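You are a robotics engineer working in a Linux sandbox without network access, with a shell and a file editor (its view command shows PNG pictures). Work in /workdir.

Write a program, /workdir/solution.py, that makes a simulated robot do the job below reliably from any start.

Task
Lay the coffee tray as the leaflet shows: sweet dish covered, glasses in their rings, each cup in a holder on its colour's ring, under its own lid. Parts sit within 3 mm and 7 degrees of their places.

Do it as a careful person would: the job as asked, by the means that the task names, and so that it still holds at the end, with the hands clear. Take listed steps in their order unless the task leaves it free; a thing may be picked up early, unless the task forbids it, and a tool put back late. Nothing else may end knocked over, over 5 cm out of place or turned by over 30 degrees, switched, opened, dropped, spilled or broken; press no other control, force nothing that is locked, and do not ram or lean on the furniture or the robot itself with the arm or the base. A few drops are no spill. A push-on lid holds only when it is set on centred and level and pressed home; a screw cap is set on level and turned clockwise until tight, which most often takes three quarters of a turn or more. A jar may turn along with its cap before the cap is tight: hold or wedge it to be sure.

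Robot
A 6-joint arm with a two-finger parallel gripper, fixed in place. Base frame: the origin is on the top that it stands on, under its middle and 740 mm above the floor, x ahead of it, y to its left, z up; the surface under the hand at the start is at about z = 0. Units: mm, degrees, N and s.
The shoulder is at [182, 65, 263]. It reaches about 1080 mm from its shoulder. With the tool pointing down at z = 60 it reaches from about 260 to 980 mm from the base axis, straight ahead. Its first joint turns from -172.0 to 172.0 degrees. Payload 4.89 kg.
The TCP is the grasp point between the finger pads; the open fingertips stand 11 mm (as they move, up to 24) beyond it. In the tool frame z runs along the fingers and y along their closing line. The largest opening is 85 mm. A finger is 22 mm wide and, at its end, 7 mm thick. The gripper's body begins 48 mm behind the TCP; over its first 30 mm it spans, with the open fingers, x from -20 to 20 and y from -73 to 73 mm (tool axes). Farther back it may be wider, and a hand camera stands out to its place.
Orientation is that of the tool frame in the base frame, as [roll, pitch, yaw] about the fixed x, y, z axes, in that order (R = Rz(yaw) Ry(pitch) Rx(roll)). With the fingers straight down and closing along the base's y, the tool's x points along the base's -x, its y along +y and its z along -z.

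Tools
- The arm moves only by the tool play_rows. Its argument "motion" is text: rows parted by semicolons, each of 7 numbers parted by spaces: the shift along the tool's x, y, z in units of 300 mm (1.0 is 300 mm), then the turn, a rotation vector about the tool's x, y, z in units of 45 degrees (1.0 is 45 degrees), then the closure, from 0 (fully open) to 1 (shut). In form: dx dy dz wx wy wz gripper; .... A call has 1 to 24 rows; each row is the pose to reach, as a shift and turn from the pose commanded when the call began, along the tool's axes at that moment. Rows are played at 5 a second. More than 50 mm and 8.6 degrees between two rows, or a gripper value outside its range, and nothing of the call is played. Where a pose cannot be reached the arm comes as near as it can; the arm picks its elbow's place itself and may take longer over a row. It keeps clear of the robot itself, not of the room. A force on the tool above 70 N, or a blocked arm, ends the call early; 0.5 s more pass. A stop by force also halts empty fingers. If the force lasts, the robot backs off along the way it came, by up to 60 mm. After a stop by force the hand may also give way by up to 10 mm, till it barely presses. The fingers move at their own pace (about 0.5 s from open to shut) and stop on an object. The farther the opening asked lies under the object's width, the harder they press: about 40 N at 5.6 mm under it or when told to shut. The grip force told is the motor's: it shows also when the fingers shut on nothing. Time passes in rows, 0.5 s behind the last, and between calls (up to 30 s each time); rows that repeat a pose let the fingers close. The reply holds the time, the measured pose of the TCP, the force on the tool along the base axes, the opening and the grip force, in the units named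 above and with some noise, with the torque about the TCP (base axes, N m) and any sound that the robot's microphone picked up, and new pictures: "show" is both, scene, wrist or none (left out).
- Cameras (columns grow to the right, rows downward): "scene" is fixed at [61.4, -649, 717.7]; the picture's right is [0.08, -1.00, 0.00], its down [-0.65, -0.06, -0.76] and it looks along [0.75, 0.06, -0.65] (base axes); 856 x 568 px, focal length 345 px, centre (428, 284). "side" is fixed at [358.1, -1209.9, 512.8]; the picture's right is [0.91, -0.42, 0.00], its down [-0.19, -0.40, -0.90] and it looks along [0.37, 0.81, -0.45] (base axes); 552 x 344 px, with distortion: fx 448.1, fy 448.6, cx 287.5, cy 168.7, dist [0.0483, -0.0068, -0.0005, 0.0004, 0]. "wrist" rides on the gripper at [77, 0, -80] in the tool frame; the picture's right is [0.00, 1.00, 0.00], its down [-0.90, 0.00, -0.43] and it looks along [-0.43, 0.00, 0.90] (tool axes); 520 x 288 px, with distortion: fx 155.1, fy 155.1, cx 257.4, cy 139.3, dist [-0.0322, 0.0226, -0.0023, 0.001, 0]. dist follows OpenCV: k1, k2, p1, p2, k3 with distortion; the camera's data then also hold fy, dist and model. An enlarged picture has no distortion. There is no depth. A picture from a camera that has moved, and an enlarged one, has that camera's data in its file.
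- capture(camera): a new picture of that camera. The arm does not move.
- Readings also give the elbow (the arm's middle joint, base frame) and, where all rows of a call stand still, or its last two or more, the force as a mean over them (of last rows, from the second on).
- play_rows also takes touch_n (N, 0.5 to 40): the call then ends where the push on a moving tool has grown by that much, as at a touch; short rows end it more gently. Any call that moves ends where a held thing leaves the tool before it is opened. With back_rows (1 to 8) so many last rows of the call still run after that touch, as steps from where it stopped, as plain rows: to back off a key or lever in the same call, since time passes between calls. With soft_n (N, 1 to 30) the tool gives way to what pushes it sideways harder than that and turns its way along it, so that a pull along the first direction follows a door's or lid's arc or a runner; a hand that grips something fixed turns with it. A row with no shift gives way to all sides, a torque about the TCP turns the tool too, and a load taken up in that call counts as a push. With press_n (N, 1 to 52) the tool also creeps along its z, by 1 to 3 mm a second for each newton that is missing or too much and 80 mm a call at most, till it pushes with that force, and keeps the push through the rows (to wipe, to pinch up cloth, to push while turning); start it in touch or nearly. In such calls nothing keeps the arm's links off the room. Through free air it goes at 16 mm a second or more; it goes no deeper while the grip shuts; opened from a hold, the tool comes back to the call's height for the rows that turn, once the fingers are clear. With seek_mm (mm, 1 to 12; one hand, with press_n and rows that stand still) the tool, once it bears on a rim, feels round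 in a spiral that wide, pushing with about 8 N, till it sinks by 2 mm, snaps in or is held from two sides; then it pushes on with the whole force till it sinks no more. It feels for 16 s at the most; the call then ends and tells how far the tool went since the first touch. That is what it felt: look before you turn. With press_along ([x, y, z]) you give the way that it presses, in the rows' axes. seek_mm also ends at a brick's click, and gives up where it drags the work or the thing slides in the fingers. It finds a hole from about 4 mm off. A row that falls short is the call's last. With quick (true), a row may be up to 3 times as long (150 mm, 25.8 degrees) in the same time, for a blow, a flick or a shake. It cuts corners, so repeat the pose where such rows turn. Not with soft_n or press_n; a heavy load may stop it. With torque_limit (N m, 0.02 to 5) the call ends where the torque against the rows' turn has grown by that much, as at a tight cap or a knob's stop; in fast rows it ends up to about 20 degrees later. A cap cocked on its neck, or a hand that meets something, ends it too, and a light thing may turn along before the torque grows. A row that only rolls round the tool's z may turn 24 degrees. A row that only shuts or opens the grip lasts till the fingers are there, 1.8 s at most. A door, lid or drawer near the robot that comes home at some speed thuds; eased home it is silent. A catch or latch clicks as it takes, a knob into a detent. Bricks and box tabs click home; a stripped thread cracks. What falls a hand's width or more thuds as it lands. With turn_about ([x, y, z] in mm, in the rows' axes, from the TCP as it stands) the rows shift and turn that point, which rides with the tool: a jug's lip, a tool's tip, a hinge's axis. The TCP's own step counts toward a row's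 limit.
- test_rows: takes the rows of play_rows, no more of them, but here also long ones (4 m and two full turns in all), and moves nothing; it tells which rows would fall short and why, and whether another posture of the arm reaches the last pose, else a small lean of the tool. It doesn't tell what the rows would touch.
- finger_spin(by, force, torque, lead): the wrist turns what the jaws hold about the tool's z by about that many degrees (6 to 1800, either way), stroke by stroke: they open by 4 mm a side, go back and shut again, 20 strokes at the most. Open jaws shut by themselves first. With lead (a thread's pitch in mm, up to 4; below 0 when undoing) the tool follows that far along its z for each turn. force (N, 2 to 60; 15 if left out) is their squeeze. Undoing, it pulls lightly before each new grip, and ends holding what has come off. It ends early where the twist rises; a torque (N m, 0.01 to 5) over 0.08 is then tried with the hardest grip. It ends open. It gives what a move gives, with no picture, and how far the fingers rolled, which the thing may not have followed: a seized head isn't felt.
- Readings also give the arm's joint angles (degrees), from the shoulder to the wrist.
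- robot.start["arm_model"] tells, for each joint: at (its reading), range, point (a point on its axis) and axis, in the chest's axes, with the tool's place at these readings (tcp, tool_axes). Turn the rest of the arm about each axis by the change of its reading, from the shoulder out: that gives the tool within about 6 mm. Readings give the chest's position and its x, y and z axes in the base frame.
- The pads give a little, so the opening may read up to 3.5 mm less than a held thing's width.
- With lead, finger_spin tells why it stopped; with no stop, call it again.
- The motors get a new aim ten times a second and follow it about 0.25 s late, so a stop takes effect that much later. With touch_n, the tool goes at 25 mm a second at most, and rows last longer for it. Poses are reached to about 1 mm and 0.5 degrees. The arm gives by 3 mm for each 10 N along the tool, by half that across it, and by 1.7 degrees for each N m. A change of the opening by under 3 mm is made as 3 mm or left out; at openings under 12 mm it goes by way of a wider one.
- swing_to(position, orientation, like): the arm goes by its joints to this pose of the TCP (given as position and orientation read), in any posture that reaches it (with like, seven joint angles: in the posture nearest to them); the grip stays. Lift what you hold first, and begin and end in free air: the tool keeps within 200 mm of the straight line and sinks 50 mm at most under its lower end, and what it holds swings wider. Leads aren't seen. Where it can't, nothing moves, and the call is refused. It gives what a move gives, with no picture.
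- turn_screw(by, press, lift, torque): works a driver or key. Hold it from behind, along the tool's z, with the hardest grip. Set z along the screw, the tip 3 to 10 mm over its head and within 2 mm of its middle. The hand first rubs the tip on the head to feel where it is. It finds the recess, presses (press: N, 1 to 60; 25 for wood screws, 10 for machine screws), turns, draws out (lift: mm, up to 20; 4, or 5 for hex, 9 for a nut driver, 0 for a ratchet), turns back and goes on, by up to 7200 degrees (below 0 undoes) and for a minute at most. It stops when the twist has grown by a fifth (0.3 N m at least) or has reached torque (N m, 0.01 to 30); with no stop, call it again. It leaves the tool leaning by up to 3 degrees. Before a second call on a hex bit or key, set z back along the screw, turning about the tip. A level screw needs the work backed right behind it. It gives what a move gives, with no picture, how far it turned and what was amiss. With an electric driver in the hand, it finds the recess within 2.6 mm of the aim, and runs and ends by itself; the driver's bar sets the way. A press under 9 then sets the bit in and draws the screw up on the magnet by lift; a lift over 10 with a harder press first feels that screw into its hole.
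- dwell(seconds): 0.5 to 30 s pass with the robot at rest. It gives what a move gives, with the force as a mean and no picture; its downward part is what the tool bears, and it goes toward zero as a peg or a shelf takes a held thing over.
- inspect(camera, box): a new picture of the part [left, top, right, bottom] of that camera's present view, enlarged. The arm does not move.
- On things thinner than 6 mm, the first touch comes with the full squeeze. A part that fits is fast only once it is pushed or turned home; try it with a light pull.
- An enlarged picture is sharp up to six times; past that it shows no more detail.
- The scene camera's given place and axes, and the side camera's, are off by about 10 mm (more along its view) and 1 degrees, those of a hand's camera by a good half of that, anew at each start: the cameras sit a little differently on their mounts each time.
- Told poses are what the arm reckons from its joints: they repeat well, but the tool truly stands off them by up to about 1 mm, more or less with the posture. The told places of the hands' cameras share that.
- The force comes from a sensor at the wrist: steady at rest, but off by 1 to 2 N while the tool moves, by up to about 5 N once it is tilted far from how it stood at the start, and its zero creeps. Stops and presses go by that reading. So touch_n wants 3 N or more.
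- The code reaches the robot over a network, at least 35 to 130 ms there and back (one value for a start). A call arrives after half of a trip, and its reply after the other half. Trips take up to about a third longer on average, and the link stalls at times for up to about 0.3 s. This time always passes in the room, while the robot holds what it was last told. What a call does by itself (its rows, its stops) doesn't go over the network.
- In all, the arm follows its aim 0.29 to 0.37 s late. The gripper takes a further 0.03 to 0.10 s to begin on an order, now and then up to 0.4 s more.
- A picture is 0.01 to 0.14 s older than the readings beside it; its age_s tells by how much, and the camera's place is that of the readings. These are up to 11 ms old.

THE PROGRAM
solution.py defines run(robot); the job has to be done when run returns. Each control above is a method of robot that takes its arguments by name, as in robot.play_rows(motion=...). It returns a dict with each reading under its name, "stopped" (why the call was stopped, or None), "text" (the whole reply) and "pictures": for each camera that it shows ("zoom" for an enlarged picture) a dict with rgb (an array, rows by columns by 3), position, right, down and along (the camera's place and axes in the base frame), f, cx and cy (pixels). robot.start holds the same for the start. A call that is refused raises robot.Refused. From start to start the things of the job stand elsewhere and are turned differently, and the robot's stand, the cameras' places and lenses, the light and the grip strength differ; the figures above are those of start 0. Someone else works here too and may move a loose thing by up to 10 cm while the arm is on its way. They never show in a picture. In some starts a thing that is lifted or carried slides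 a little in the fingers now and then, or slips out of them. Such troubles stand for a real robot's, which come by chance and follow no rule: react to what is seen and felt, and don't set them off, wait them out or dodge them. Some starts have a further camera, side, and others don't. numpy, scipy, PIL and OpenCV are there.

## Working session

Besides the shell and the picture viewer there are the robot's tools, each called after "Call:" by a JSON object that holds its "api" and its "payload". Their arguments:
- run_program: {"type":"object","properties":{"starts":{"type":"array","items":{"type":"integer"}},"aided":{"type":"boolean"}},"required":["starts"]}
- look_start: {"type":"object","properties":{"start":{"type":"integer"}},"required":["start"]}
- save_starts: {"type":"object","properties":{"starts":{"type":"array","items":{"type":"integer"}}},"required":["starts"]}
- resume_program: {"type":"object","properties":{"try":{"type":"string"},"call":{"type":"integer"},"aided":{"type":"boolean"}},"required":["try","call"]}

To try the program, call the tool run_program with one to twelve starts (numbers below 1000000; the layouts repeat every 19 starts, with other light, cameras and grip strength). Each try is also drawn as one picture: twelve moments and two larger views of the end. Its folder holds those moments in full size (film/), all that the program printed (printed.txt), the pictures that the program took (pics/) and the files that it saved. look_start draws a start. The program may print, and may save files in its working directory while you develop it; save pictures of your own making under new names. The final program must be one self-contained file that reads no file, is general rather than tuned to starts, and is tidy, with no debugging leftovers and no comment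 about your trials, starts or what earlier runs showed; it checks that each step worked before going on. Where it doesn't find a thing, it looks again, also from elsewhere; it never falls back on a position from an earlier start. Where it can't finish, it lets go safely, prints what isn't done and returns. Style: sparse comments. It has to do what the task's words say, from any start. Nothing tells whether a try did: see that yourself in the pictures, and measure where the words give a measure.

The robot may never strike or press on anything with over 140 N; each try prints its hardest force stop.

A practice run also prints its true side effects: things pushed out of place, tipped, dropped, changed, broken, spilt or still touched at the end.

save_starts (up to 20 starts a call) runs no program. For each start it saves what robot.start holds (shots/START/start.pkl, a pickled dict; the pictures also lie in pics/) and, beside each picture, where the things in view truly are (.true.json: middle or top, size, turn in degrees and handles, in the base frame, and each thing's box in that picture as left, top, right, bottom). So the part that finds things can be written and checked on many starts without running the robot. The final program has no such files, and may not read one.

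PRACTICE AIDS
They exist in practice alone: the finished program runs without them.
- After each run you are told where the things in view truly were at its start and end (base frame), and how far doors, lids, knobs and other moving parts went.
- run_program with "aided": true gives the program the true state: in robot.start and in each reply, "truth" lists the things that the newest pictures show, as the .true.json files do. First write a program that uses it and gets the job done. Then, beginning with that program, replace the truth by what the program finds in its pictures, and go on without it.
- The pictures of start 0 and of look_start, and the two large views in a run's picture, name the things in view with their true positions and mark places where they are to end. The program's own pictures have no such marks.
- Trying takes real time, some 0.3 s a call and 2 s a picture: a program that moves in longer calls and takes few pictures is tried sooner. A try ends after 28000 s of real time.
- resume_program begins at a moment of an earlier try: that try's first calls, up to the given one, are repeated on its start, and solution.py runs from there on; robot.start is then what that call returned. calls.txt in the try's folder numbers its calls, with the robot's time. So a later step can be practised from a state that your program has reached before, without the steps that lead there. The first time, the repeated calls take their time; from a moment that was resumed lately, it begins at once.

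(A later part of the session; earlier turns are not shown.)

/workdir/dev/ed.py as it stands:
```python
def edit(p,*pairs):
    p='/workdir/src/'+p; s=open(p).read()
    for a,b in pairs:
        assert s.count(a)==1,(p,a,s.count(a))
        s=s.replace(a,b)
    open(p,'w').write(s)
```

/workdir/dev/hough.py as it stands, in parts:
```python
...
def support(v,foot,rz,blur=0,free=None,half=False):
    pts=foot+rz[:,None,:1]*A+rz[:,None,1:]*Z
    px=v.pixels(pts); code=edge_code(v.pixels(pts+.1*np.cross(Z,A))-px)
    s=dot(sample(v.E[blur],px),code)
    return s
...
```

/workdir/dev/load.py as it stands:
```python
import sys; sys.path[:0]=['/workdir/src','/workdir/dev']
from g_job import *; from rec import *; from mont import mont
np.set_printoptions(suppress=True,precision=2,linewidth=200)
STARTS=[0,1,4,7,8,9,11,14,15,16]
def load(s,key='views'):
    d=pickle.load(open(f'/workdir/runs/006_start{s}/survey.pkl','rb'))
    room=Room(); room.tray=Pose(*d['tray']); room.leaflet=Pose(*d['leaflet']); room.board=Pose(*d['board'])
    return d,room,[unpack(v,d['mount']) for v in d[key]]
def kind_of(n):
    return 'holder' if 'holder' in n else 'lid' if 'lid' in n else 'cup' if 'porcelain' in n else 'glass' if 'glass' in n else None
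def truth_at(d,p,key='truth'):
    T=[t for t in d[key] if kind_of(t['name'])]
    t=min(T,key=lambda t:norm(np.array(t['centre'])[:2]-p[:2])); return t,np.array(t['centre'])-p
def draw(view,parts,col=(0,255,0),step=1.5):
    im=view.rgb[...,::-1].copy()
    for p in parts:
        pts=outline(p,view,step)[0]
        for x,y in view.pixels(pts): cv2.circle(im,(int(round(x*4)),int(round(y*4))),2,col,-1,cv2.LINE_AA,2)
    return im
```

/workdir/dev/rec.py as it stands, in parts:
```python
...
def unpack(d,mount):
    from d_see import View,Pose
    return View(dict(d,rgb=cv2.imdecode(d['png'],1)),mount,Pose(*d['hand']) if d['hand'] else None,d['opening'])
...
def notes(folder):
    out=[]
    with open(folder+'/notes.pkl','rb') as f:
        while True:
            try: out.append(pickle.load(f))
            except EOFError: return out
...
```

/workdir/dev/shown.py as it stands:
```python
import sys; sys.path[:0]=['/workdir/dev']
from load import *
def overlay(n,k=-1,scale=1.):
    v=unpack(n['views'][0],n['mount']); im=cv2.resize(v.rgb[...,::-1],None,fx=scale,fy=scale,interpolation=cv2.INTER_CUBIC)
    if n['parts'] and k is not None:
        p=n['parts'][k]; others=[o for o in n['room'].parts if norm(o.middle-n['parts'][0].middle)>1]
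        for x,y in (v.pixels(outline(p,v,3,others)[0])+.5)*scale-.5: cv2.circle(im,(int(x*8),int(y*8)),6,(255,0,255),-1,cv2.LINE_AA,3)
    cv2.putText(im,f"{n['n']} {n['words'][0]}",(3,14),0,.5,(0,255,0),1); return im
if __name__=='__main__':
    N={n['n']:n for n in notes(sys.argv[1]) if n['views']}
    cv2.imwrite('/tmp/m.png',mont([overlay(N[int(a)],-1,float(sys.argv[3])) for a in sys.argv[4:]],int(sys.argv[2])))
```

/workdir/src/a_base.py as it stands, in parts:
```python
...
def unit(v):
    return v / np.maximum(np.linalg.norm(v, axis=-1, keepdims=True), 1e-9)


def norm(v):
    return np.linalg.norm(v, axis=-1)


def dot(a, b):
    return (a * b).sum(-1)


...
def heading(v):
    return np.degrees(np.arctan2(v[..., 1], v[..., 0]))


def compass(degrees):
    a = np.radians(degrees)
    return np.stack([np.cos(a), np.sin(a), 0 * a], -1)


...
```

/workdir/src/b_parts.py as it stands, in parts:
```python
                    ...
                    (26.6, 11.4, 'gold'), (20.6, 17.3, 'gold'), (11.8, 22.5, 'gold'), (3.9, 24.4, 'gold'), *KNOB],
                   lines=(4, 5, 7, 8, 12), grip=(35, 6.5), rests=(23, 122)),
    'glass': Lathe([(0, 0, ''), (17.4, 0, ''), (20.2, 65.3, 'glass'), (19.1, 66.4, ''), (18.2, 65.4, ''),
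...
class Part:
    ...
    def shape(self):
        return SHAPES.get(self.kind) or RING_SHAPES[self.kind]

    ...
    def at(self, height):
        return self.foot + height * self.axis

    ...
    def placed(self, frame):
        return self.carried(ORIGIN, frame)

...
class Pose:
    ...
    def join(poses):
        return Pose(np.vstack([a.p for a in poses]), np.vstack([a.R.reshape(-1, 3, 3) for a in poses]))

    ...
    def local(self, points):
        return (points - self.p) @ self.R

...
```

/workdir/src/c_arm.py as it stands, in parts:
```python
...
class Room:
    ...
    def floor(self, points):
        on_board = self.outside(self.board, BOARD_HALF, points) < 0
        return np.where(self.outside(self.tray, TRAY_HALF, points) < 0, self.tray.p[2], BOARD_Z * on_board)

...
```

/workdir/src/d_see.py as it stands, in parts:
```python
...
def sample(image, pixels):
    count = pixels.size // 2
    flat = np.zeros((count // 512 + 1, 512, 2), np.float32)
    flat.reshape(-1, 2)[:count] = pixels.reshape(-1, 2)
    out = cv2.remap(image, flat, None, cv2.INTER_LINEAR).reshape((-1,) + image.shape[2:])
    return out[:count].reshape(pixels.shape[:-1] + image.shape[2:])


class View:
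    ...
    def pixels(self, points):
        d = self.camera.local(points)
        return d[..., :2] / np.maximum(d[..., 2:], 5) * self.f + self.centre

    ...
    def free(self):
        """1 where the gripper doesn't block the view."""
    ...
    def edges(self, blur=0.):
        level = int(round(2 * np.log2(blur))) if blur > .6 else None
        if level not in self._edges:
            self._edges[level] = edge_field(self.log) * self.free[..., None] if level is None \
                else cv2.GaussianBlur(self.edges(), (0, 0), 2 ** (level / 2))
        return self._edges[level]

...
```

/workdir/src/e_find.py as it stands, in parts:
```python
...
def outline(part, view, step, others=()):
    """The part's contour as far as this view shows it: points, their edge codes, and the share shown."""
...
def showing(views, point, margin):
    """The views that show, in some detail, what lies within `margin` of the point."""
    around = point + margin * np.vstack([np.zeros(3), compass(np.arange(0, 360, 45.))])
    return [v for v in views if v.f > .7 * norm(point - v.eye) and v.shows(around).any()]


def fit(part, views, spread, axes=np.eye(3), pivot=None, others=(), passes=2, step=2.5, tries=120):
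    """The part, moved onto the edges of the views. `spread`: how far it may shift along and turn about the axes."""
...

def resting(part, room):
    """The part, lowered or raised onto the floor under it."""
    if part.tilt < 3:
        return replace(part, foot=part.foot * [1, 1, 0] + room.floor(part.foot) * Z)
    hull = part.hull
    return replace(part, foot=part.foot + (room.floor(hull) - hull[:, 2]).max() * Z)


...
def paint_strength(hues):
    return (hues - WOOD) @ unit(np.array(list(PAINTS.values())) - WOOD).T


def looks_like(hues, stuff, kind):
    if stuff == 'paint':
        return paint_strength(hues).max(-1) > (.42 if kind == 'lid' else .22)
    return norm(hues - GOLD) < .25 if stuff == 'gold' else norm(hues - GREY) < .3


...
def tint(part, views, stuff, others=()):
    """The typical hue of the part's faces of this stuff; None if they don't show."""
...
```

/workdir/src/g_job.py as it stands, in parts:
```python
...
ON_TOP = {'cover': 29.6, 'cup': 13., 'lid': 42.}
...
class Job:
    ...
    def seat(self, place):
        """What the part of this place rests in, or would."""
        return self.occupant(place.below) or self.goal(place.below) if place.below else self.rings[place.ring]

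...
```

View /workdir/runs/026_start16/film.png

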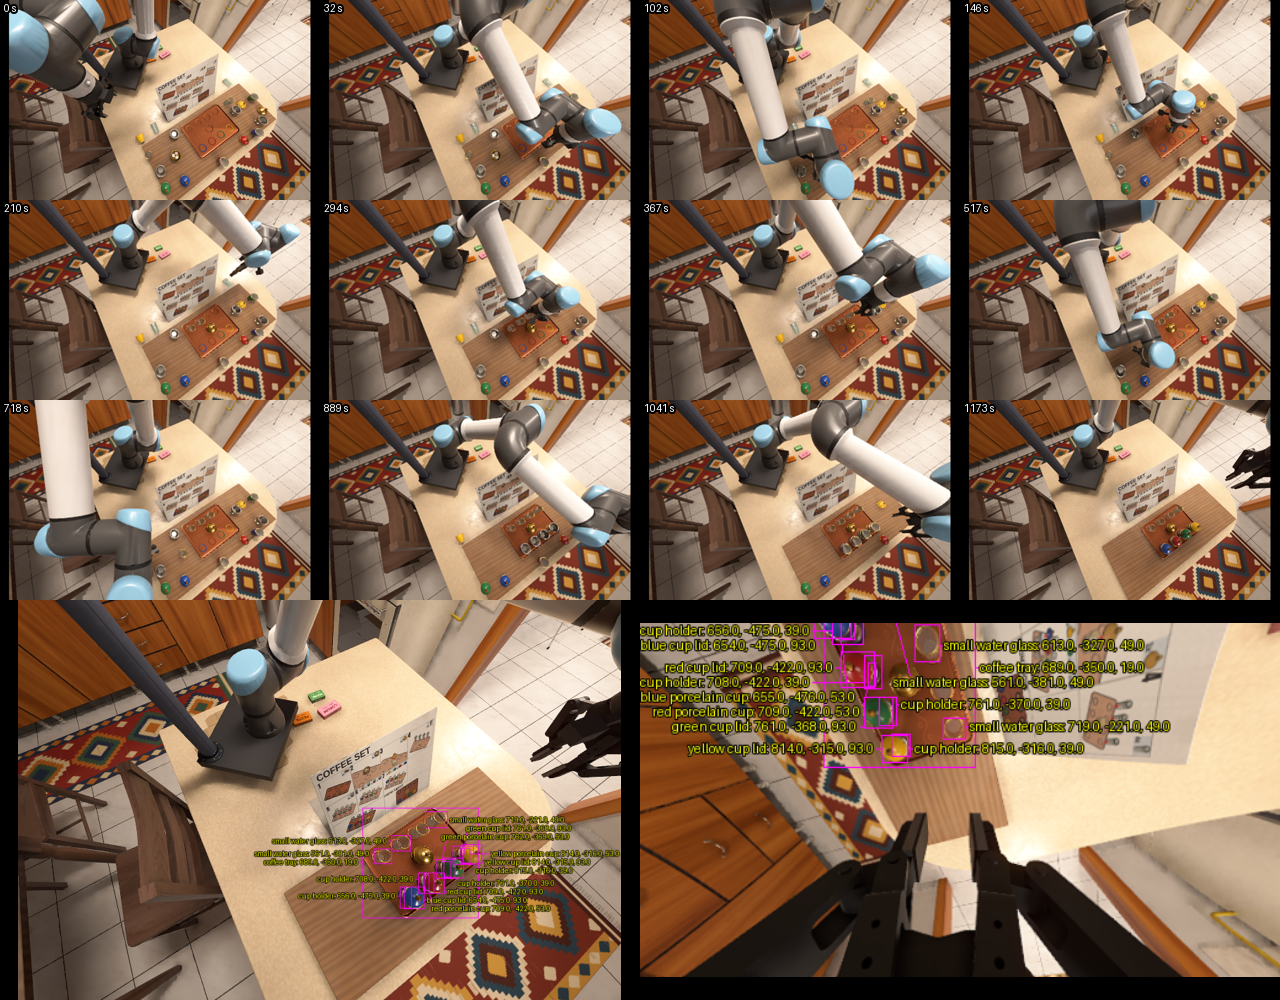

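```bash
cd /workdir && sed -n '74,112p;164,176p' runs/026_start16/log.txt | cut -c1-170; grep -n -E '^(MOVE|stock|TROUBLE)' runs/026_start16/log.txt | cut -c1-150 | sed -n '28,80p'; sed -n '352,358p' runs/026_start16/calls.txt | cut -c1-300
```

```text
MOVE glass [529.3 -527.5 12.0] 0.00 lean 0.00 cost 0.00 True #185 t272
  refit glass 0.66 0.64 [0.4 0.1 -0.5] 0.50 #187 t276
look glass [0.3 -0.0 0.0] 0.00 0.66 #187 t276
  refit glass 0.66 0.65 [0.7 -0.0 -0.6] 0.62 #190 t279
look glass [0.2 0.3 0.0] 0.00 0.66 #190 t279
grip 40.37 39.20 32.20 [0.1 0.6 3.0] #193 t284
held [1.3 -0.7 0.0] 0.62 free [1.0 -0.4 0.7] 0.64 0.65 #196 t289
seat glass ring [-0.2 0.2 0.0] 0.72 #197 t289
held [0.2 -0.1 0.0] 0.61 free [-0.2 0.4 0.7] 0.90 0.64 #200 t294
touch True [0.8 -0.4 0.1] [0.3 0.0 0.2] #200 t294
  refit glass 0.64 0.66 [-0.6 -0.1 -1.1] 1.62 #204 t298
look glass [0.0 -0.0 0.0] 0.00 0.64 #204 t298
TROUBLE the glass is not where it was #204 t298
  refit cover 0.53 0.55 [-0.2 0.1 0.2] 1.57 #216 t310
  refit glass 0.62 0.65 [0.1 -0.0 -1.3] 1.38 #216 t310
  refit glass 0.63 0.66 [-0.1 1.5 -0.1] 1.99 #216 t310
  refit holder 0.66 0.67 [-0.2 -0.3 -0.1] 1.35 #216 t310
  refit holder 0.66 0.66 [0.9 0.0 -0.6] 1.73 #216 t310
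  refit holder 0.65 0.65 [0.9 -0.0 -0.7] 0.30 #216 t310
  refit yellow lid 0.67 0.69 [0.1 0.1 -0.1] 0.58 #216 t310
  refit red cup 0.70 0.70 [-0.1 -0.5 -0.6] 1.90 #216 t310
stock 18 {} #216 t310

MOVE glass [658.6 -509.6 10.6] 60.51 lean 30.00 cost 2.20 True #216 t310
look glass [3.1 -1.0 -6.4] 47.24 0.35 #218 t319
TROUBLE the glass is not where it was #218 t319
  refit cover 0.64 0.65 [0.2 0.4 -0.9] 0.15 #231 t333
  refit glass 0.63 0.63 [-0.1 -0.2 0.1] 0.21 #231 t333
  refit glass 0.71 0.68 [-0.7 0.4 -0.2] 1.56 #235 t341
  refit glass 0.64 0.64 [-0.2 0.2 -0.0] 0.58 #235 t341
  refit glass 0.71 0.70 [-0.5 0.6 0.3] 1.41 #239 t348
  refit blue lid 0.68 0.70 [-0.1 -0.6 -1.3] 1.60 #239 t348
  refit red lid 0.66 0.66 [0.1 0.1 -0.2] 0.64 #239 t348
  refit holder 0.58 0.60 [-0.9 -0.6 -0.6] 1.34 #239 t348
  refit holder 0.70 0.71 [-0.7 0.0 -0.9] 0.76 #239 t348
  refit red cup 0.70 0.71 [0.2 -0.5 -0.2] 1.54 #239 t348
stock 18 {} #239 t348

MOVE glass [597.8 -247.1 27.8] 78.59 lean 60.00 cost 3.40 False #239 t348
MOVE glass [386.3 -520.0 12.0] 0.00 lean 0.00 cost 0.00 True #345 t490
  refit glass 0.65 0.64 [0.5 -0.6 -0.9] 0.57 #347 t494
look glass [0.6 -0.1 0.0] 0.00 0.65 #347 t494
  refit glass 0.64 0.62 [0.4 -0.8 -1.1] 0.50 #350 t496
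look glass [-0.3 0.0 0.0] 0.00 0.64 #350 t496
grip 40.37 39.20 31.80 [0.2 0.3 1.1] #353 t501
TROUBLE the arm fell short #355 t506
held [1.3 -0.3 -0.0] 0.16 free [3.5 -0.2 -5.2] 5.65 0.61 #358 t511
held [0.2 -0.1 0.0] 0.62 free [0.5 -0.1 -0.3] 0.07 0.63 #361 t517
touch True [-0.0 -0.2 -2.5] [0.7 -0.2 1.0] #361 t517
  refit glass 0.64 0.64 [-0.0 -0.3 -0.3] 0.22 #365 t521
look glass [0.3 1.5 0.0] 0.00 0.64 #365 t521
  refit cover 0.61 0.61 [0.0 0.0 -0.2] 0.83 #415 t561
225:MOVE glass [528.7 -529.6 12.0] 0.00 lean 0.00 cost 0.00 True #490 t655
231:TROUBLE the arm fell short #500 t687
252:stock 17 {('glass', ''): 1} #560 t743
254:MOVE glass [530.1 -528.4 12.0] 0.00 lean 0.00 cost 0.00 True #560 t743
267:MOVE holder [467.7 -436.2 12.0] 0.00 lean 0.00 cost 0.00 True #579 t784
280:MOVE holder [839.5 -191.4 12.0] 0.00 lean 0.00 cost 0.00 True #598 t809
293:MOVE holder [999.3 -225.1 12.0] 0.00 lean 21.00 cost 3.00 True #617 t833
306:MOVE holder [429.7 -642.8 12.0] 0.00 lean 0.00 cost 0.00 True #636 t860
319:MOVE blue cup [965.6 -311.6 12.0] 0.00 lean 14.00 cost 2.00 True #655 t886
332:MOVE red cup [760.0 -519.9 12.0] 0.00 lean 0.00 cost 0.00 True #674 t911
345:MOVE green cup [960.9 -69.4 12.0] 0.00 lean 7.00 cost 1.00 True #693 t934
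357:TROUBLE the green cup is not where it was #712 t960
368:stock 18 {} #724 t970
370:MOVE yellow cup [284.9 -528.2 18.4] 84.32 lean -50.00 cost 2.50 False #724 t970
380:MOVE yellow cup [341.9 -561.9 12.0] 0.00 lean 0.00 cost 0.00 True #742 t1003
392:TROUBLE the yellow cup is not where it was #761 t1031
405:stock 18 {} #777 t1049
407:MOVE blue lid [573.0 -665.1 12.0] 0.00 lean 0.00 cost 0.00 True #777 t1049
420:MOVE red lid [903.7 -369.5 12.0] 0.00 lean 7.00 cost 1.00 True #796 t1076
433:MOVE green lid [476.8 -721.8 12.0] 0.00 lean 0.00 cost 0.00 True #815 t1100
446:MOVE yellow lid [899.8 -130.4 12.0] 0.00 lean 0.00 cost 0.00 True #834 t1127
467:stock 18 {} #869 t1171
352 499.4 s play_rows
353 500.9 s play_rows
354 502.2 s play_rows
355 506.2 s play_rows
356 509.6 s play_rows
357 510.9 s play_rows
358 510.9 s inspect
```

```bash
cd /workdir && sed -n '355,357p;390,392p' runs/026_start16/log.txt | cut -c1-150; cat > /tmp/h.py <<'E'
import sys; sys.path[:0]=['/workdir/dev']
from load import *
import glob
for run in sys.argv[1:]:
    rows={}
    for n in notes(run):
        if n['words'][0]=='look':
            v=unpack(n['views'][0],n['mount']); p=n['parts'][1]
            others=[o for o in n['room'].parts if norm(o.middle-n['parts'][0].middle)>1]
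            raw=n['words'][4]
            if raw<.5: continue
            for st in p.shape.stuffs:
                h=tint(p,[v],st,others)
                if h is not None: rows.setdefault((p.kind,st,n['room'].floor(p.foot).item()),[]).append((*h,n['n'],looks_like(h,st,p.kind)))
    print(run)
    for k in sorted(rows):
        if k[1]=='paint': 
            a=np.array(rows[k]); s=paint_strength(a[:,:2]).max(1); print('  ',k,len(a),'strength',s.min().round(2),s.max().round(2),a[a[:,3]==0,2]); continue
        a=np.array(rows[k]); print('  ',k,len(a),a[:,:2].min(0),a[:,:2].max(0),a[a[:,3]==0,2])
E
python /tmp/h.py runs/026_start16 runs/026_start30 runs/026_start14 runs/026_start15
```

```text
  refit green cup 0.67 0.69 [-0.4 -0.5 0.2] 1.45 #712 t960
look green cup [-0.0 1.0 0.0] 0.00 0.67 #712 t960
TROUBLE the green cup is not where it was #712 t960
  refit yellow cup 0.70 0.70 [-0.1 -0.1 0.1] 0.34 #761 t1031
look yellow cup [-0.6 0.4 0.0] 0.00 0.70 #761 t1031
TROUBLE the yellow cup is not where it was #761 t1031
runs/026_start16
   ('cover', 'gold', 12.0) 2 [0.35 0.71] [0.35 0.72] []
   ('cover', 'gold', 16.0) 1 [0.37 0.73] [0.37 0.73] []
   ('cup', 'paint', 0.0) 1 strength 0.51 0.51 []
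   ('cup', 'paint', 12.0) 7 strength 0.26 0.72 []
   ('cup', 'paint', 16.0) 4 strength 0.15 0.54 [712. 761.]
   ('cup', 'white', 0.0) 2 [0.17 0.19] [0.17 0.19] []
   ('cup', 'white', 12.0) 9 [0.13 0.16] [0.14 0.17] []
   ('cup', 'white', 16.0) 4 [0.13 0.16] [0.14 0.16] []
   ('dish', 'gold', 12.0) 2 [0.39 0.7 ] [0.4  0.71] []
   ('dish', 'gold', 16.0) 1 [0.41 0.72] [0.41 0.72] []
   ('dish', 'white', 12.0) 2 [0.19 0.17] [0.19 0.19] []
   ('dish', 'white', 16.0) 1 [0.18 0.18] [0.18 0.18] []
   ('glass', 'glass', 0.0) 4 [0.07 0.17] [0.1 0.2] []
   ('glass', 'glass', 12.0) 21 [0.1  0.19] [0.22 0.29] []
   ('glass', 'glass', 16.0) 4 [0.32 0.25] [0.39 0.32] [204.]
   ('holder', 'steel', 12.0) 8 [0.14 0.15] [0.15 0.17] []
   ('holder', 'steel', 16.0) 4 [0.14 0.16] [0.14 0.17] []
   ('lid', 'paint', 12.0) 8 strength 0.87 1.32 []
   ('lid', 'paint', 16.0) 4 strength 0.91 1.3 []
runs/026_start30
   ('cover', 'gold', 12.0) 1 [0.27 0.62] [0.27 0.62] []
   ('cup', 'paint', 0.0) 2 strength 1.04 1.11 []
   ('cup', 'paint', 12.0) 11 strength 0.46 0.94 []
   ('cup', 'paint', 16.0) 4 strength 0.33 0.77 []
   ('cup', 'white', 12.0) 14 [0.05 0.05] [0.1  0.12] []
   ('cup', 'white', 16.0) 4 [0.07 0.09] [0.08 0.11] []
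   ('dish', 'gold', 12.0) 2 [0.38 0.65] [0.39 0.67] []
   ('dish', 'gold', 16.0) 1 [0.4  0.67] [0.4  0.67] []
   ('dish', 'white', 12.0) 2 [0.13 0.11] [0.15 0.13] []
   ('dish', 'white', 16.0) 1 [0.14 0.14] [0.14 0.14] []
   ('glass', 'glass', 12.0) 13 [0.02 0.09] [0.15 0.24] []
   ('glass', 'glass', 16.0) 4 [0.27 0.2 ] [0.31 0.29] []
   ('holder', 'steel', 12.0) 8 [0.09 0.11] [0.11 0.13] []
   ('holder', 'steel', 16.0) 4 [0.09 0.11] [0.1  0.12] []
   ('lid', 'paint', 0.0) 2 strength 0.8 0.85 []
   ('lid', 'paint', 12.0) 6 strength 0.78 1.15 []
   ('lid', 'paint', 16.0) 4 strength 0.68 1.1 []
runs/026_start14
   ('cover', 'gold', 12.0) 2 [0.2  0.56] [0.22 0.6 ] []
   ('cover', 'gold', 16.0) 1 [0.23 0.61] [0.23 0.61] []
   ('cup', 'paint', 12.0) 9 strength 0.33 0.7 []
   ('cup', 'paint', 16.0) 4 strength 0.3 0.54 []
   ('cup', 'white', 12.0) 9 [0.02 0.06] [0.05 0.09] []
   ('cup', 'white', 16.0) 4 [0.02 0.07] [0.02 0.07] []
   ('dish', 'gold', 12.0) 2 [0.32 0.58] [0.32 0.6 ] []
   ('dish', 'gold', 16.0) 1 [0.33 0.61] [0.33 0.61] []
   ('dish', 'white', 12.0) 2 [0.03 0.06] [0.06 0.09] []
   ('dish', 'white', 16.0) 1 [0.03 0.07] [0.03 0.07] []
   ('glass', 'glass', 0.0) 2 [-0.05  0.04] [-0.04  0.06] []
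   ('glass', 'glass', 12.0) 9 [-0.02  0.06] [0.09 0.2 ] []
   ('glass', 'glass', 16.0) 4 [0.16 0.13] [0.29 0.29] []
   ('holder', 'steel', 12.0) 8 [0.   0.03] [0.07 0.14] []
   ('holder', 'steel', 16.0) 4 [0.02 0.07] [0.06 0.13] []
   ('lid', 'paint', 12.0) 8 strength 0.73 1.17 []
   ('lid', 'paint', 16.0) 4 strength 0.74 1.13 []
runs/026_start15
   ('cover', 'gold', 12.0) 5 [0.26 0.51] [0.35 0.69] []
   ('cover', 'gold', 16.0) 1 [0.32 0.65] [0.32 0.65] []
   ('cup', 'paint', 12.0) 6 strength 0.31 0.62 []
   ('cup', 'paint', 16.0) 3 strength 0.31 0.47 []
   ('cup', 'white', 0.0) 2 [0.14 0.13] [0.14 0.14] []
   ('cup', 'white', 12.0) 6 [0.07 0.08] [0.1  0.11] []
   ('cup', 'white', 16.0) 4 [0.08 0.09] [0.09 0.1 ] []
   ('dish', 'gold', 12.0) 2 [0.32 0.64] [0.34 0.66] []
   ('dish', 'gold', 16.0) 1 [0.37 0.69] [0.37 0.69] []
   ('dish', 'white', 12.0) 2 [0.1 0.1] [0.11 0.13] []
   ('dish', 'white', 16.0) 1 [0.1  0.12] [0.1  0.12] []
   ('glass', 'glass', 12.0) 8 [0.05 0.11] [0.13 0.16] []
   ('glass', 'glass', 16.0) 4 [0.2  0.13] [0.24 0.15] []
   ('holder', 'steel', 12.0) 8 [0.07 0.06] [0.1  0.13] []
   ('holder', 'steel', 16.0) 4 [0.09 0.09] [0.1  0.13] []
   ('lid', 'paint', 0.0) 2 strength 0.89 0.98 []
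   ('lid', 'paint', 12.0) 6 strength 0.8 1.13 []
   ('lid', 'paint', 16.0) 4 strength 0.76 1.11 []
```

```bash
cd /workdir && python dev/shown.py runs/026_start16 3 0.8 204 712 761 218 241 165
```

```text
(no output)
```

View /tmp/m.png

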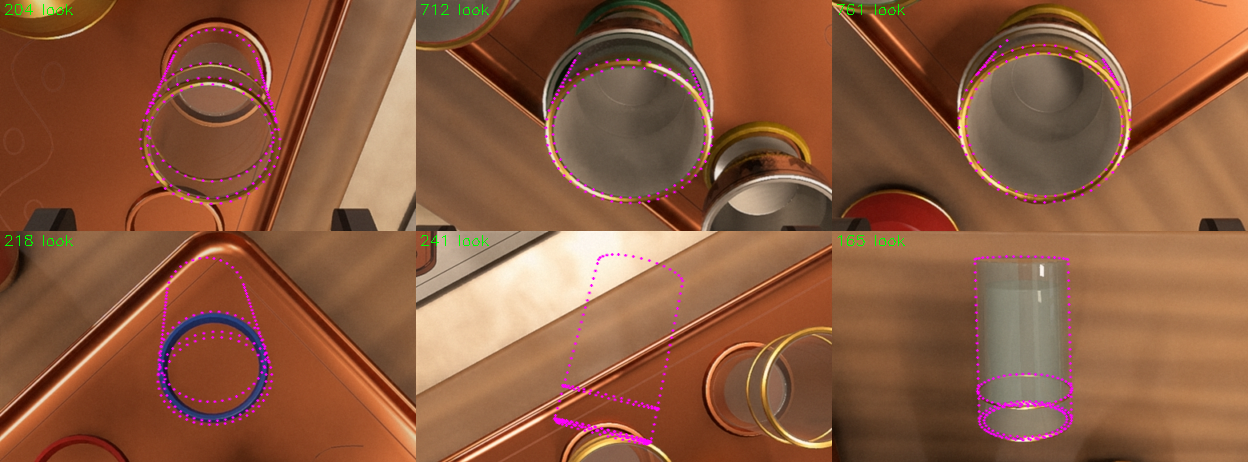

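View /workdir/runs/026_start30/film.png

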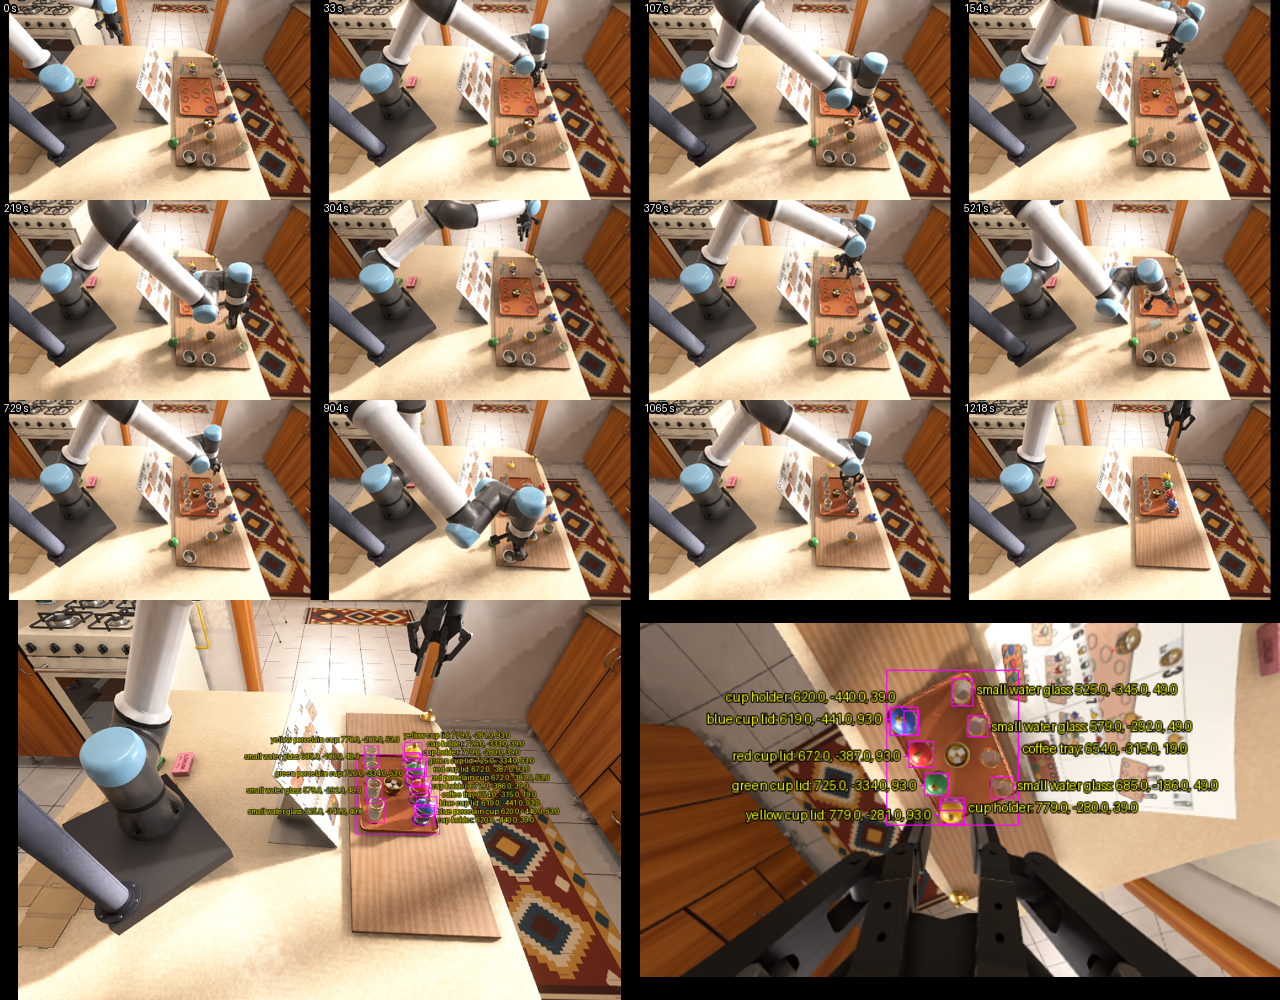

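```bash
cd /workdir && sed -n '31,56p' runs/026_start30/log.txt | cut -c1-170; cat > /tmp/h2.py <<'E'
import sys; sys.path[:0]=['/workdir/dev']
from load import *
for n in notes('runs/026_start30'):
    if n['words'][0]=='stock':
        c=[p for p in n['room'].parts if p.kind=='cover']
        print(n['n'],[(p.foot.round(1),round(p.tilt),round(p.match,2),n['room'].board.local(p.foot).round(0)) for p in c])
print(n['room'].leaflet.p,heading(n['room'].leaflet.R[:,0]))
E
python /tmp/h2.py; python dev/shown.py runs/026_start30 3 0.8 143 146 489 363 388 507
```

```text
stock 18 {} #141 t171

MOVE cover [1063.8 -159.8 12.0] 0.00 lean 28.00 cost 9.00 True #141 t171
  refit cover 0.51 0.56 [1.2 -0.3 -1.3] 0.17 #143 t182
look cover [-0.3 -0.4 0.0] 0.00 0.51 #143 t182
  refit cover 0.47 0.54 [1.3 -0.4 -1.3] 0.42 #146 t185
look cover [-0.1 -0.3 0.0] 0.00 0.47 #146 t185
TROUBLE the cover is not where it was #146 t185
  refit yellow lid 0.65 0.66 [-0.2 0.1 -0.4] 0.59 #154 t195
  refit glass 0.54 0.55 [-0.4 0.7 -0.3] 1.34 #154 t195
stock 18 {} #154 t195

MOVE green cup [990.3 -223.1 12.0] 0.00 lean 14.00 cost 2.00 False #154 t195
  refit green cup 0.66 0.65 [0.9 -0.6 -1.6] 0.17 #157 t205
look green cup [-0.2 -0.2 0.0] 0.00 0.66 #157 t205
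  refit green cup 0.65 0.65 [1.0 -0.6 -1.4] 0.25 #160 t208
look green cup [0.1 0.1 0.0] 0.00 0.65 #160 t208
grip 49.96 49.50 30.50 [0.5 0.6 3.7] #163 t213
held [0.6 0.1 0.0] 0.61 free [-0.2 0.3 1.3] 0.45 0.65 #166 t219
held [-0.0 0.2 0.0] 0.59 free [-0.9 -0.2 2.0] 0.67 0.63 #169 t224
touch True [0.6 -0.4 0.2] [0.4 0.2 1.7] #169 t224
  refit green cup 0.66 0.65 [0.5 -0.5 -1.4] 0.54 #173 t229
look green cup [-0.0 -0.4 0.0] 0.00 0.66 #173 t229
TROUBLE there is no way to take the cover #173 t229
  refit dish 0.62 0.64 [-0.8 0.2 -1.3] 2.05 #186 t244
  refit dish 0.72 0.73 [0.1 -0.2 -0.8] 0.59 #191 t257
70 []
141 [(array([1063.8, -159.8,   12. ]), 0, np.float64(0.51), array([ 400., -157.,   12.]))]
154 [(array([1051.1, -154.4,   38.4]), 130, np.float64(0.53), array([ 395., -144.,   38.]))]
191 [(array([1050.5, -157.1,   37.2]), 129, np.float64(0.58), array([ 392., -146.,   37.]))]
209 [(array([1051. , -157.8,   38.1]), 130, np.float64(0.57), array([ 392., -146.,   38.]))]
222 [(array([1049.3, -158.6,   35.5]), 124, np.float64(0.56), array([ 390., -146.,   36.]))]
234 [(array([1048.9, -158.5,   36.4]), 123, np.float64(0.56), array([ 390., -145.,   36.]))]
251 [(array([1050.5, -158.1,   38.2]), 130, np.float64(0.59), array([ 392., -146.,   38.]))]
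269 [(array([1050.7, -157.9,   38.2]), 129, np.float64(0.59), array([ 392., -146.,   38.]))]
282 [(array([1048.9, -158.7,   36.1]), 123, np.float64(0.54), array([ 390., -146.,   36.]))]
304 [(array([1048.9, -158.7,   36.1]), 123, np.float64(0.54), array([ 390., -146.,   36.]))]
375 [(array([1048.9, -158.7,   36.1]), 123, np.float64(0.54), array([ 390., -146.,   36.]))]
411 [(array([ 773.3, -262.9,   34.3]), 99, np.float64(0.54), array([121., -24.,  34.]))]
505 [(array([ 784.2, -283.6,   43.7]), 126, np.float64(0.43), array([115., -47.,  44.]))]
523 [(array([ 781.2, -287.3,   42.1]), 126, np.float64(0.43), array([110., -47.,  42.]))]
541 [(array([ 785.9, -281.4,   39.6]), 128, np.float64(0.46), array([117., -47.,  40.]))]
559 [(array([ 776.8, -289. ,   39. ]), 121, np.float64(0.4), array([106., -45.,  39.]))]
573 [(array([ 770.8, -284. ,   40.8]), 121, np.float64(0.41), array([105., -38.,  41.]))]
591 []
641 [(array([ 649.4, -309.7,   42.8]), 1, np.float64(0.48), array([ 1., 30., 43.]))]
862 [(array([ 649.7, -310.3,   42.8]), 1, np.float64(0.5), array([ 1., 29., 43.]))]
[ 541.91 -195.87    0.  ] 43.018653244078095
```

View /tmp/m.png

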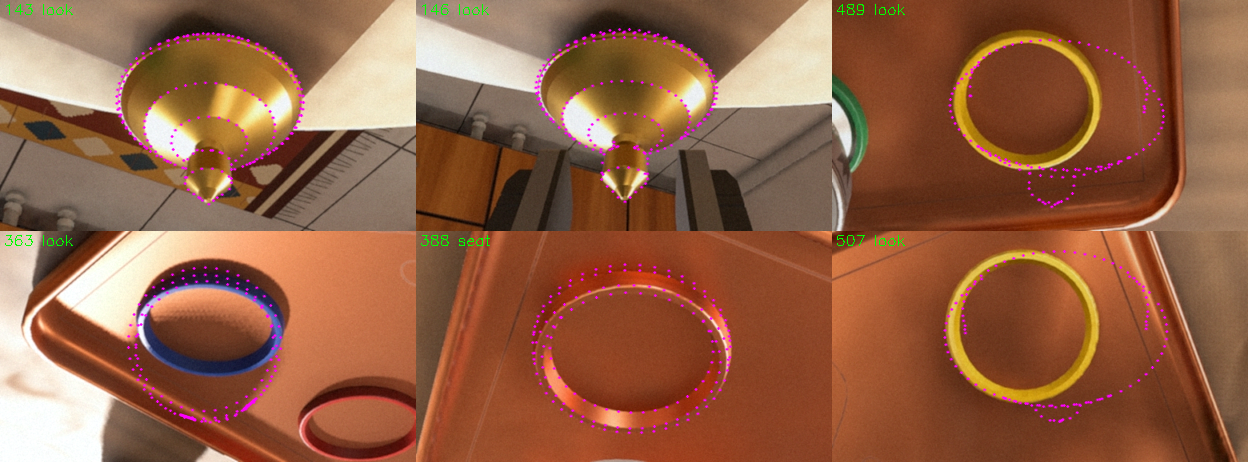

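```bash
cd /workdir && ls runs | tr '\n' ' '; du -sh runs; cat > dev/tsup.py <<'E'
import sys; sys.path[:0]=['/workdir/dev']
from load import *
import glob,os
def per_line(part,v,others):
    f=part.frame; pts,code,_=outline(part,v,2.5,others)
    s=dot(sample(v.edges(),v.pixels(pts)),code); w=norm(code); L=f.local(pts); rz=np.c_[norm(L[:,:2]),L[:,2]]
    d=cdist(rz,part.shape.rz); k=np.where(d.min(1)<.05,d.argmin(1),-1)
    return {j:(s[k==j].sum(),w[k==j].sum()) for j in np.unique(k)}
kind=sys.argv[1]
for run in sorted(glob.glob('runs/018*')+glob.glob('runs/02*')):
    if not os.path.exists(run+'/notes.pkl'): continue
    try: N=notes(run)
    except Exception as e: print(run,e); continue
    for n in N:
        if n['words'][0]=='look' and n['parts'][1].kind==kind and n['words'][4]>.42 and n['parts'][1].tilt<30:
            v=unpack(n['views'][0],n['mount']); p=replace(n['parts'][1])
            others=[o for o in n['room'].parts if norm(o.middle-n['parts'][0].middle)>1]
            p=fit(p,[v],(1,1,0,0,0,0),others=others)
            r=per_line(p,v,others)
            print(run[5:],n['n'],'%.2f'%p.match,' '.join('%d:%.2f/%d'%(j,s/w,w) for j,(s,w) in r.items() if w>5))
E
python dev/tsup.py cover
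```

```text
002_start3 003_start12 004_start12 005_start1 005_start9 006_start0 006_start1 006_start11 006_start14 006_start15 006_start16 006_start4 006_start7 006_start8 006_start9 007_start0 008_start0 009_start0 010_start0 011_start0 012_start0 013_start0 014_start0 015_start1 015_start2 015_start4 015_start7 016_start0 017_start1 017_start3 018_start0 018_start1 018_start2 018_start4 018_start7 019_start9 020_start9 021_start1 021_start11 021_start8 021_start9 022_start11 023_start11 024_start11 025_start11 026_start14 026_start15 026_start16 026_start30 2.3G	runs
021_start1 108 0.63 4:0.80/37 5:0.77/36 7:0.65/45 8:0.39/21 11:0.78/6 12:0.77/12
021_start1 111 0.59 4:0.79/31 5:0.76/30 7:0.63/37 8:0.28/19 11:0.69/7 12:0.63/11
021_start1 125 0.64 4:0.76/37 5:0.78/35 7:0.71/44 8:0.51/20 11:0.71/6 12:0.64/13
021_start11 91 0.54 -1:0.43/14 4:0.73/20 5:0.76/22 7:0.66/30 8:0.32/17 11:0.40/5 12:0.65/9
021_start11 94 0.55 -1:0.63/18 1:0.69/5 3:0.87/5 4:0.73/16 5:0.74/19 7:0.61/30 8:0.28/16 12:0.71/8
021_start11 108 0.55 -1:0.49/14 4:0.72/19 5:0.78/21 7:0.73/30 8:0.18/18 12:0.77/9
021_start8 93 0.64 -1:0.57/9 4:0.74/28 5:0.82/27 7:0.82/30 8:0.50/19 11:0.53/7 12:0.74/10
021_start8 96 0.62 -1:0.73/15 4:0.74/19 5:0.82/20 7:0.76/30 8:0.50/17 12:0.62/8
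021_start8 110 0.63 -1:0.57/12 4:0.78/25 5:0.84/24 7:0.66/30 8:0.57/18 11:0.61/6 12:0.81/10
021_start9 111 0.59 4:0.78/37 5:0.78/36 7:0.60/45 8:0.33/20 11:0.58/6 12:0.65/13
021_start9 114 0.50 4:0.76/32 5:0.73/31 7:0.48/37 8:0.16/20 11:0.37/7 12:0.62/11
021_start9 128 0.51 4:0.71/37 5:0.69/36 7:0.44/44 8:0.30/20 11:0.29/6 12:0.73/13
026_start14 91 0.55 -1:0.39/7 4:0.82/29 5:0.73/28 7:0.71/31 8:0.06/19 11:0.63/7 12:0.63/10
026_start14 94 0.53 -1:0.63/14 4:0.83/20 5:0.71/21 7:0.69/30 8:0.00/17 12:0.45/9
026_start14 108 0.56 -1:0.47/11 4:0.75/28 5:0.71/27 7:0.57/30 8:0.43/19 11:0.64/7 12:0.64/10
026_start15 93 0.58 -1:0.55/21 1:0.68/11 3:0.83/7 4:0.69/15 5:0.74/18 7:0.59/26 8:0.64/15 12:0.69/8
026_start15 96 0.53 -1:0.60/24 1:0.62/14 3:0.64/8 4:0.75/13 5:0.67/16 7:0.54/21 8:0.43/17 12:0.76/7
026_start15 109 0.55 -1:0.63/21 1:0.64/11 3:0.79/8 4:0.74/15 5:0.63/18 7:0.61/25 8:0.40/16 12:0.68/8
026_start15 111 0.60 4:0.72/37 5:0.77/36 7:0.58/45 8:0.47/21 11:0.67/6 12:0.69/12
026_start15 114 0.56 4:0.73/32 5:0.72/31 7:0.55/38 8:0.39/19 11:0.61/7 12:0.70/11
026_start15 128 0.57 4:0.64/37 5:0.65/36 7:0.65/44 8:0.48/20 11:0.66/6 12:0.63/13
026_start16 91 0.58 -1:0.34/6 4:0.79/31 5:0.79/30 7:0.81/32 8:0.02/19 11:0.53/7 12:0.66/11
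026_start16 94 0.56 -1:0.60/12 4:0.80/23 5:0.81/23 7:0.75/30 8:0.06/18 11:0.35/6 12:0.68/9
026_start16 108 0.59 -1:0.39/7 4:0.78/30 5:0.79/28 7:0.68/31 8:0.42/19 11:0.64/7 12:0.66/10
026_start30 143 0.51 -1:0.43/13 4:0.70/21 5:0.67/22 7:0.58/30 8:0.35/18 11:0.46/5 12:0.59/9
026_start30 146 0.47 -1:0.49/17 1:0.68/5 3:0.88/5 4:0.66/16 5:0.62/19 7:0.57/28 8:0.19/16 12:0.45/8
```

```bash
cd /workdir && python - <<'E'
import sys; sys.path[:0]=['dev']
from ed import edit
edit('b_parts.py',("lines=(4, 5, 7, 8, 12), grip=(35, 6.5), rests=(23, 122)","lines=(4, 5, 7, 12), grip=(35, 6.5), rests=(23, 122)"))
edit('e_find.py',("def resting(part, room):",'''def support(part, views, others):
    """How well the part's contour lies on edges that the others don't account for."""
    total, count = 0, 16
    for view in showing(views, part.middle, part.shape.radius):
        points, code, shown = outline(part, view, 2.5, others)
        if shown > .12:
            pixels, scale = view.pixels(points), view.scale(part.middle)
            for other in others:
                if norm(view.pixels(other.middle) - view.pixels(part.middle)) < 90 * scale:
                    theirs, their_code, _ = outline(other, view, 1.5)
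                    near = cdist(pixels, view.pixels(theirs)) < 1.2 * scale + .5
                    code = code * ~(near & (unit(code) @ unit(their_code).T > .6)).any(1, keepdims=True)
            total, count = total + dot(sample(view.edges(), pixels), code).sum(), count + norm(code).sum()
    return total / count


def resting(part, room):'''))
E
cat > dev/tsup.py <<'E'
import sys; sys.path[:0]=['/workdir/dev']
from load import *
import glob,os
out=[]
rng=np.random.default_rng(0)
def conf(part,v,others,rings):
    if part.tilt<3:
        level=fit(part,[v],(2,2,0,0,0,0),others=others); free=fit(level,[v],(1,1,1.5,3,3,0),others=others)
        askew = free.tilt > 4.5 or abs(free.middle - level.middle)[2] > 3.5
        s=free if askew and free.match > level.match + .05 else level
    else: s=fit(part,[v],(2,2,1,2,2,4),others=others)
    hs={st:tint(s,[v],st,others) for st in s.shape.stuffs}
    return s,support(s,[v],others+rings),hs
for run in sys.argv[1:]:
    N=notes(run)
    for i,n in enumerate(N):
        w=n['words'][0]
        if w=='look':
            v=unpack(n['views'][0],n['mount']); p=n['parts'][0]
            others=[o for o in n['room'].parts if norm(o.middle-p.middle)>1]
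            s,own,hs=conf(p,v,others,n['rings']); out.append((run,n['n'],'look',p.kind,p.tilt,float(n['room'].floor(p.foot)),s.match,own,hs))
            if i%3==0:
                q=replace(p,foot=p.foot+compass(rng.uniform(0,360))*rng.uniform(12,35))
                s,own,hs=conf(q,v,others,n['rings'])
                if norm(s.middle-p.middle)>4: out.append((run,n['n'],'moved',p.kind,p.tilt,float(n['room'].floor(p.foot)),s.match,own,hs))
        if w=='seat':
            v=unpack(n['views'][0],n['mount']); seat=n['parts'][1]; k=n['held'].part.kind
            q=Part(k,seat.at(ON_TOP.get(k,0)),Z); others=n['room'].parts+[n['held'].part.placed(v.hand)]
            s,own,hs=conf(q,v,others,n['rings']); out.append((run,n['n'],'empty',k,0,16.,s.match,own,hs))
pickle.dump(out,open('/tmp/sup_%s.pkl'%os.path.basename(sys.argv[1]),'wb'))
E
(python dev/tsup.py runs/026_start16 runs/026_start14 runs/021_start1 runs/021_start8 &  python dev/tsup.py runs/026_start30 runs/026_start15 runs/021_start9 runs/021_start11; wait)
cat > dev/tsup2.py <<'E'
import pickle,glob,numpy as np
np.set_printoptions(precision=2,suppress=True,linewidth=200)
R=sum([pickle.load(open(f,'rb')) for f in glob.glob('/tmp/sup_*.pkl')],[])
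for k in ('dish','cover','glass','holder','cup','lid'):
    for w in ('look','moved','empty'):
        r=[x for x in R if x[3]==k and x[2]==w]
        a=np.array([x[6:8] for x in r]); q=[0,5,50,95,100]
        print(k,w,len(r),'match',np.percentile(a[:,0],q),'own',np.percentile(a[:,1],q))
        if w=='look': print('     low:',[(x[0][5:],x[1],round(x[4]),round(float(x[6]),2),round(float(x[7]),2)) for x in r if x[7]<.42])
E
python dev/tsup2.py
```

```text
dish look 29 match [0.09 0.52 0.67 0.7  0.71] own [0.09 0.51 0.68 0.72 0.74]
     low: [('021_start1', 75, 0, 0.09, 0.09)]
dish moved 9 match [0.01 0.01 0.21 0.5  0.51] own [0.01 0.01 0.21 0.5  0.5 ]
dish empty 8 match [0.16 0.16 0.19 0.22 0.23] own [0.01 0.01 0.04 0.08 0.09]
cover look 32 match [0.18 0.24 0.58 0.66 0.66] own [0.03 0.04 0.57 0.66 0.66]
     low: [('026_start30', 489, 99, 0.27, 0.06), ('026_start30', 507, 126, 0.26, 0.03), ('026_start30', 525, 126, 0.28, 0.04), ('026_start30', 543, 128, 0.18, 0.03), ('026_start30', 561, 121, 0.23, 0.07), ('026_start30', 575, 121, 0.27, 0.07)]
cover moved 7 match [0.05 0.06 0.11 0.21 0.21] own [0.05 0.06 0.11 0.21 0.21]
cover empty 7 match [0.38 0.38 0.41 0.43 0.44] own [0.03 0.03 0.13 0.26 0.28]
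glass look 137 match [0.05 0.48 0.64 0.68 0.69] own [0.01 0.48 0.63 0.67 0.69]
     low: [('026_start30', 363, 61, 0.38, 0.22), ('021_start9', 133, 0, 0.05, 0.04), ('026_start16', 218, 61, 0.35, 0.11), ('026_start16', 241, 79, 0.06, 0.01), ('026_start16', 255, 63, 0.32, 0.1), ('021_start1', 185, 88, 0.41, 0.41)]
glass moved 33 match [0.01 0.05 0.13 0.56 0.59] own [-0.01  0.04  0.12  0.57  0.59]
glass empty 33 match [0.14 0.16 0.2  0.25 0.27] own [-0.01  0.01  0.07  0.15  0.18]
holder look 101 match [0.48 0.56 0.67 0.73 0.76] own [0.48 0.56 0.67 0.74 0.76]
     low: []
holder moved 23 match [0.03 0.04 0.19 0.48 0.49] own [0.01 0.04 0.18 0.47 0.49]
holder empty 32 match [0.17 0.19 0.22 0.27 0.33] own [-0.03  0.01  0.07  0.18  0.24]
cup look 112 match [0.05 0.62 0.68 0.71 0.74] own [0.05 0.6  0.67 0.71 0.74]
     low: [('026_start14', 283, 0, 0.05, 0.05)]
cup moved 29 match [-0.    0.02  0.18  0.57  0.64] own [-0.02 -0.01  0.17  0.57  0.64]
cup empty 32 match [0.56 0.58 0.62 0.66 0.67] own [0.   0.   0.   0.23 0.34]
lid look 96 match [0.56 0.59 0.66 0.7  0.72] own [0.51 0.56 0.63 0.69 0.72]
     low: []
lid moved 29 match [0.02 0.03 0.09 0.31 0.46] own [-0.    0.02  0.08  0.28  0.35]
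lid empty 32 match [0.27 0.31 0.42 0.47 0.48] own [-0.03 -0.01  0.03  0.13  0.17]
```

```bash
cd /workdir && grep -h '^seat' runs/02*/log.txt | awk '{k=$2; if($3=="ring")k=$2" ring"; if($3=="cup")k="cup"; m=$(NF-2); a[k]=a[k]" "m} END{for(k in a)print k":"a[k]}' | python -c "
import sys,numpy as np
for l in sys.stdin:
    k,v=l.split(':'); v=np.sort([float(x) for x in v.split()]); print(k,len(v),v[:8],np.median(v))"; grep -h '^seat' runs/02*/log.txt | awk '$(NF-2)<0.56'; grep -h '^held' runs/02*/log.txt | sed 's/[][]//g' | awk '$5<0.5 && $11<0.55' | head -30
```

```text
dish 7 [0.6  0.66 0.67 0.67 0.68 0.68 0.7 ] 0.67
holder ring 32 [0.62 0.65 0.65 0.67 0.67 0.67 0.67 0.67] 0.71
glass ring 33 [0.45 0.62 0.64 0.64 0.64 0.65 0.65 0.66] 0.68
cup 32 [0.61 0.62 0.63 0.63 0.64 0.64 0.65 0.65] 0.67
holder 32 [0.65 0.67 0.67 0.68 0.68 0.68 0.69 0.69] 0.71
dish ring 8 [0.61 0.62 0.67 0.69 0.69 0.7  0.72 0.73] 0.69
seat glass ring [0.3 1.1 0.0] 0.45 #388 t556
held -4.8 1.2 -0.0 0.40 free -2.8 -0.0 0.4 2.07 0.44 #195 t266
held 2.1 -0.0 0.0 0.41 free 1.9 -0.7 1.4 2.51 0.44 #198 t271
held -0.1 -0.3 0.0 0.46 free -0.8 -0.6 1.5 0.64 0.50 #100 t149
held 0.1 0.3 0.0 0.48 free -0.5 0.1 1.1 0.40 0.50 #104 t155
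held -0.7 -0.8 0.0 0.49 free -0.4 -0.3 0.1 1.65 0.50 #102 t146
held -0.4 0.3 -0.0 0.49 free -0.6 -0.2 -0.3 3.24 0.53 #101 t138
held 0.4 0.2 0.0 0.48 free 0.5 0.2 -0.2 0.43 0.48 #120 t162
held -0.0 0.3 0.0 0.45 free 0.3 0.4 -0.9 0.09 0.46 #124 t168
held 0.1 -0.3 0.0 0.47 free 0.8 -0.1 -1.0 0.44 0.53 #232 t310
held -1.5 0.2 0.0 0.46 free -0.4 0.2 -1.1 1.36 0.54 #236 t316
held -0.2 0.0 -0.0 0.49 free -0.9 -0.1 1.0 0.53 0.49 #105 t152
held -1.5 -0.8 -0.0 0.40 free -4.0 -2.0 4.1 1.75 0.45 #158 t226
held 0.0 0.3 0.0 0.42 free -0.2 -0.2 0.8 1.01 0.45 #161 t232
held 0.1 0.3 0.0 0.49 free -0.4 0.3 2.6 1.60 0.53 #807 t1141
```

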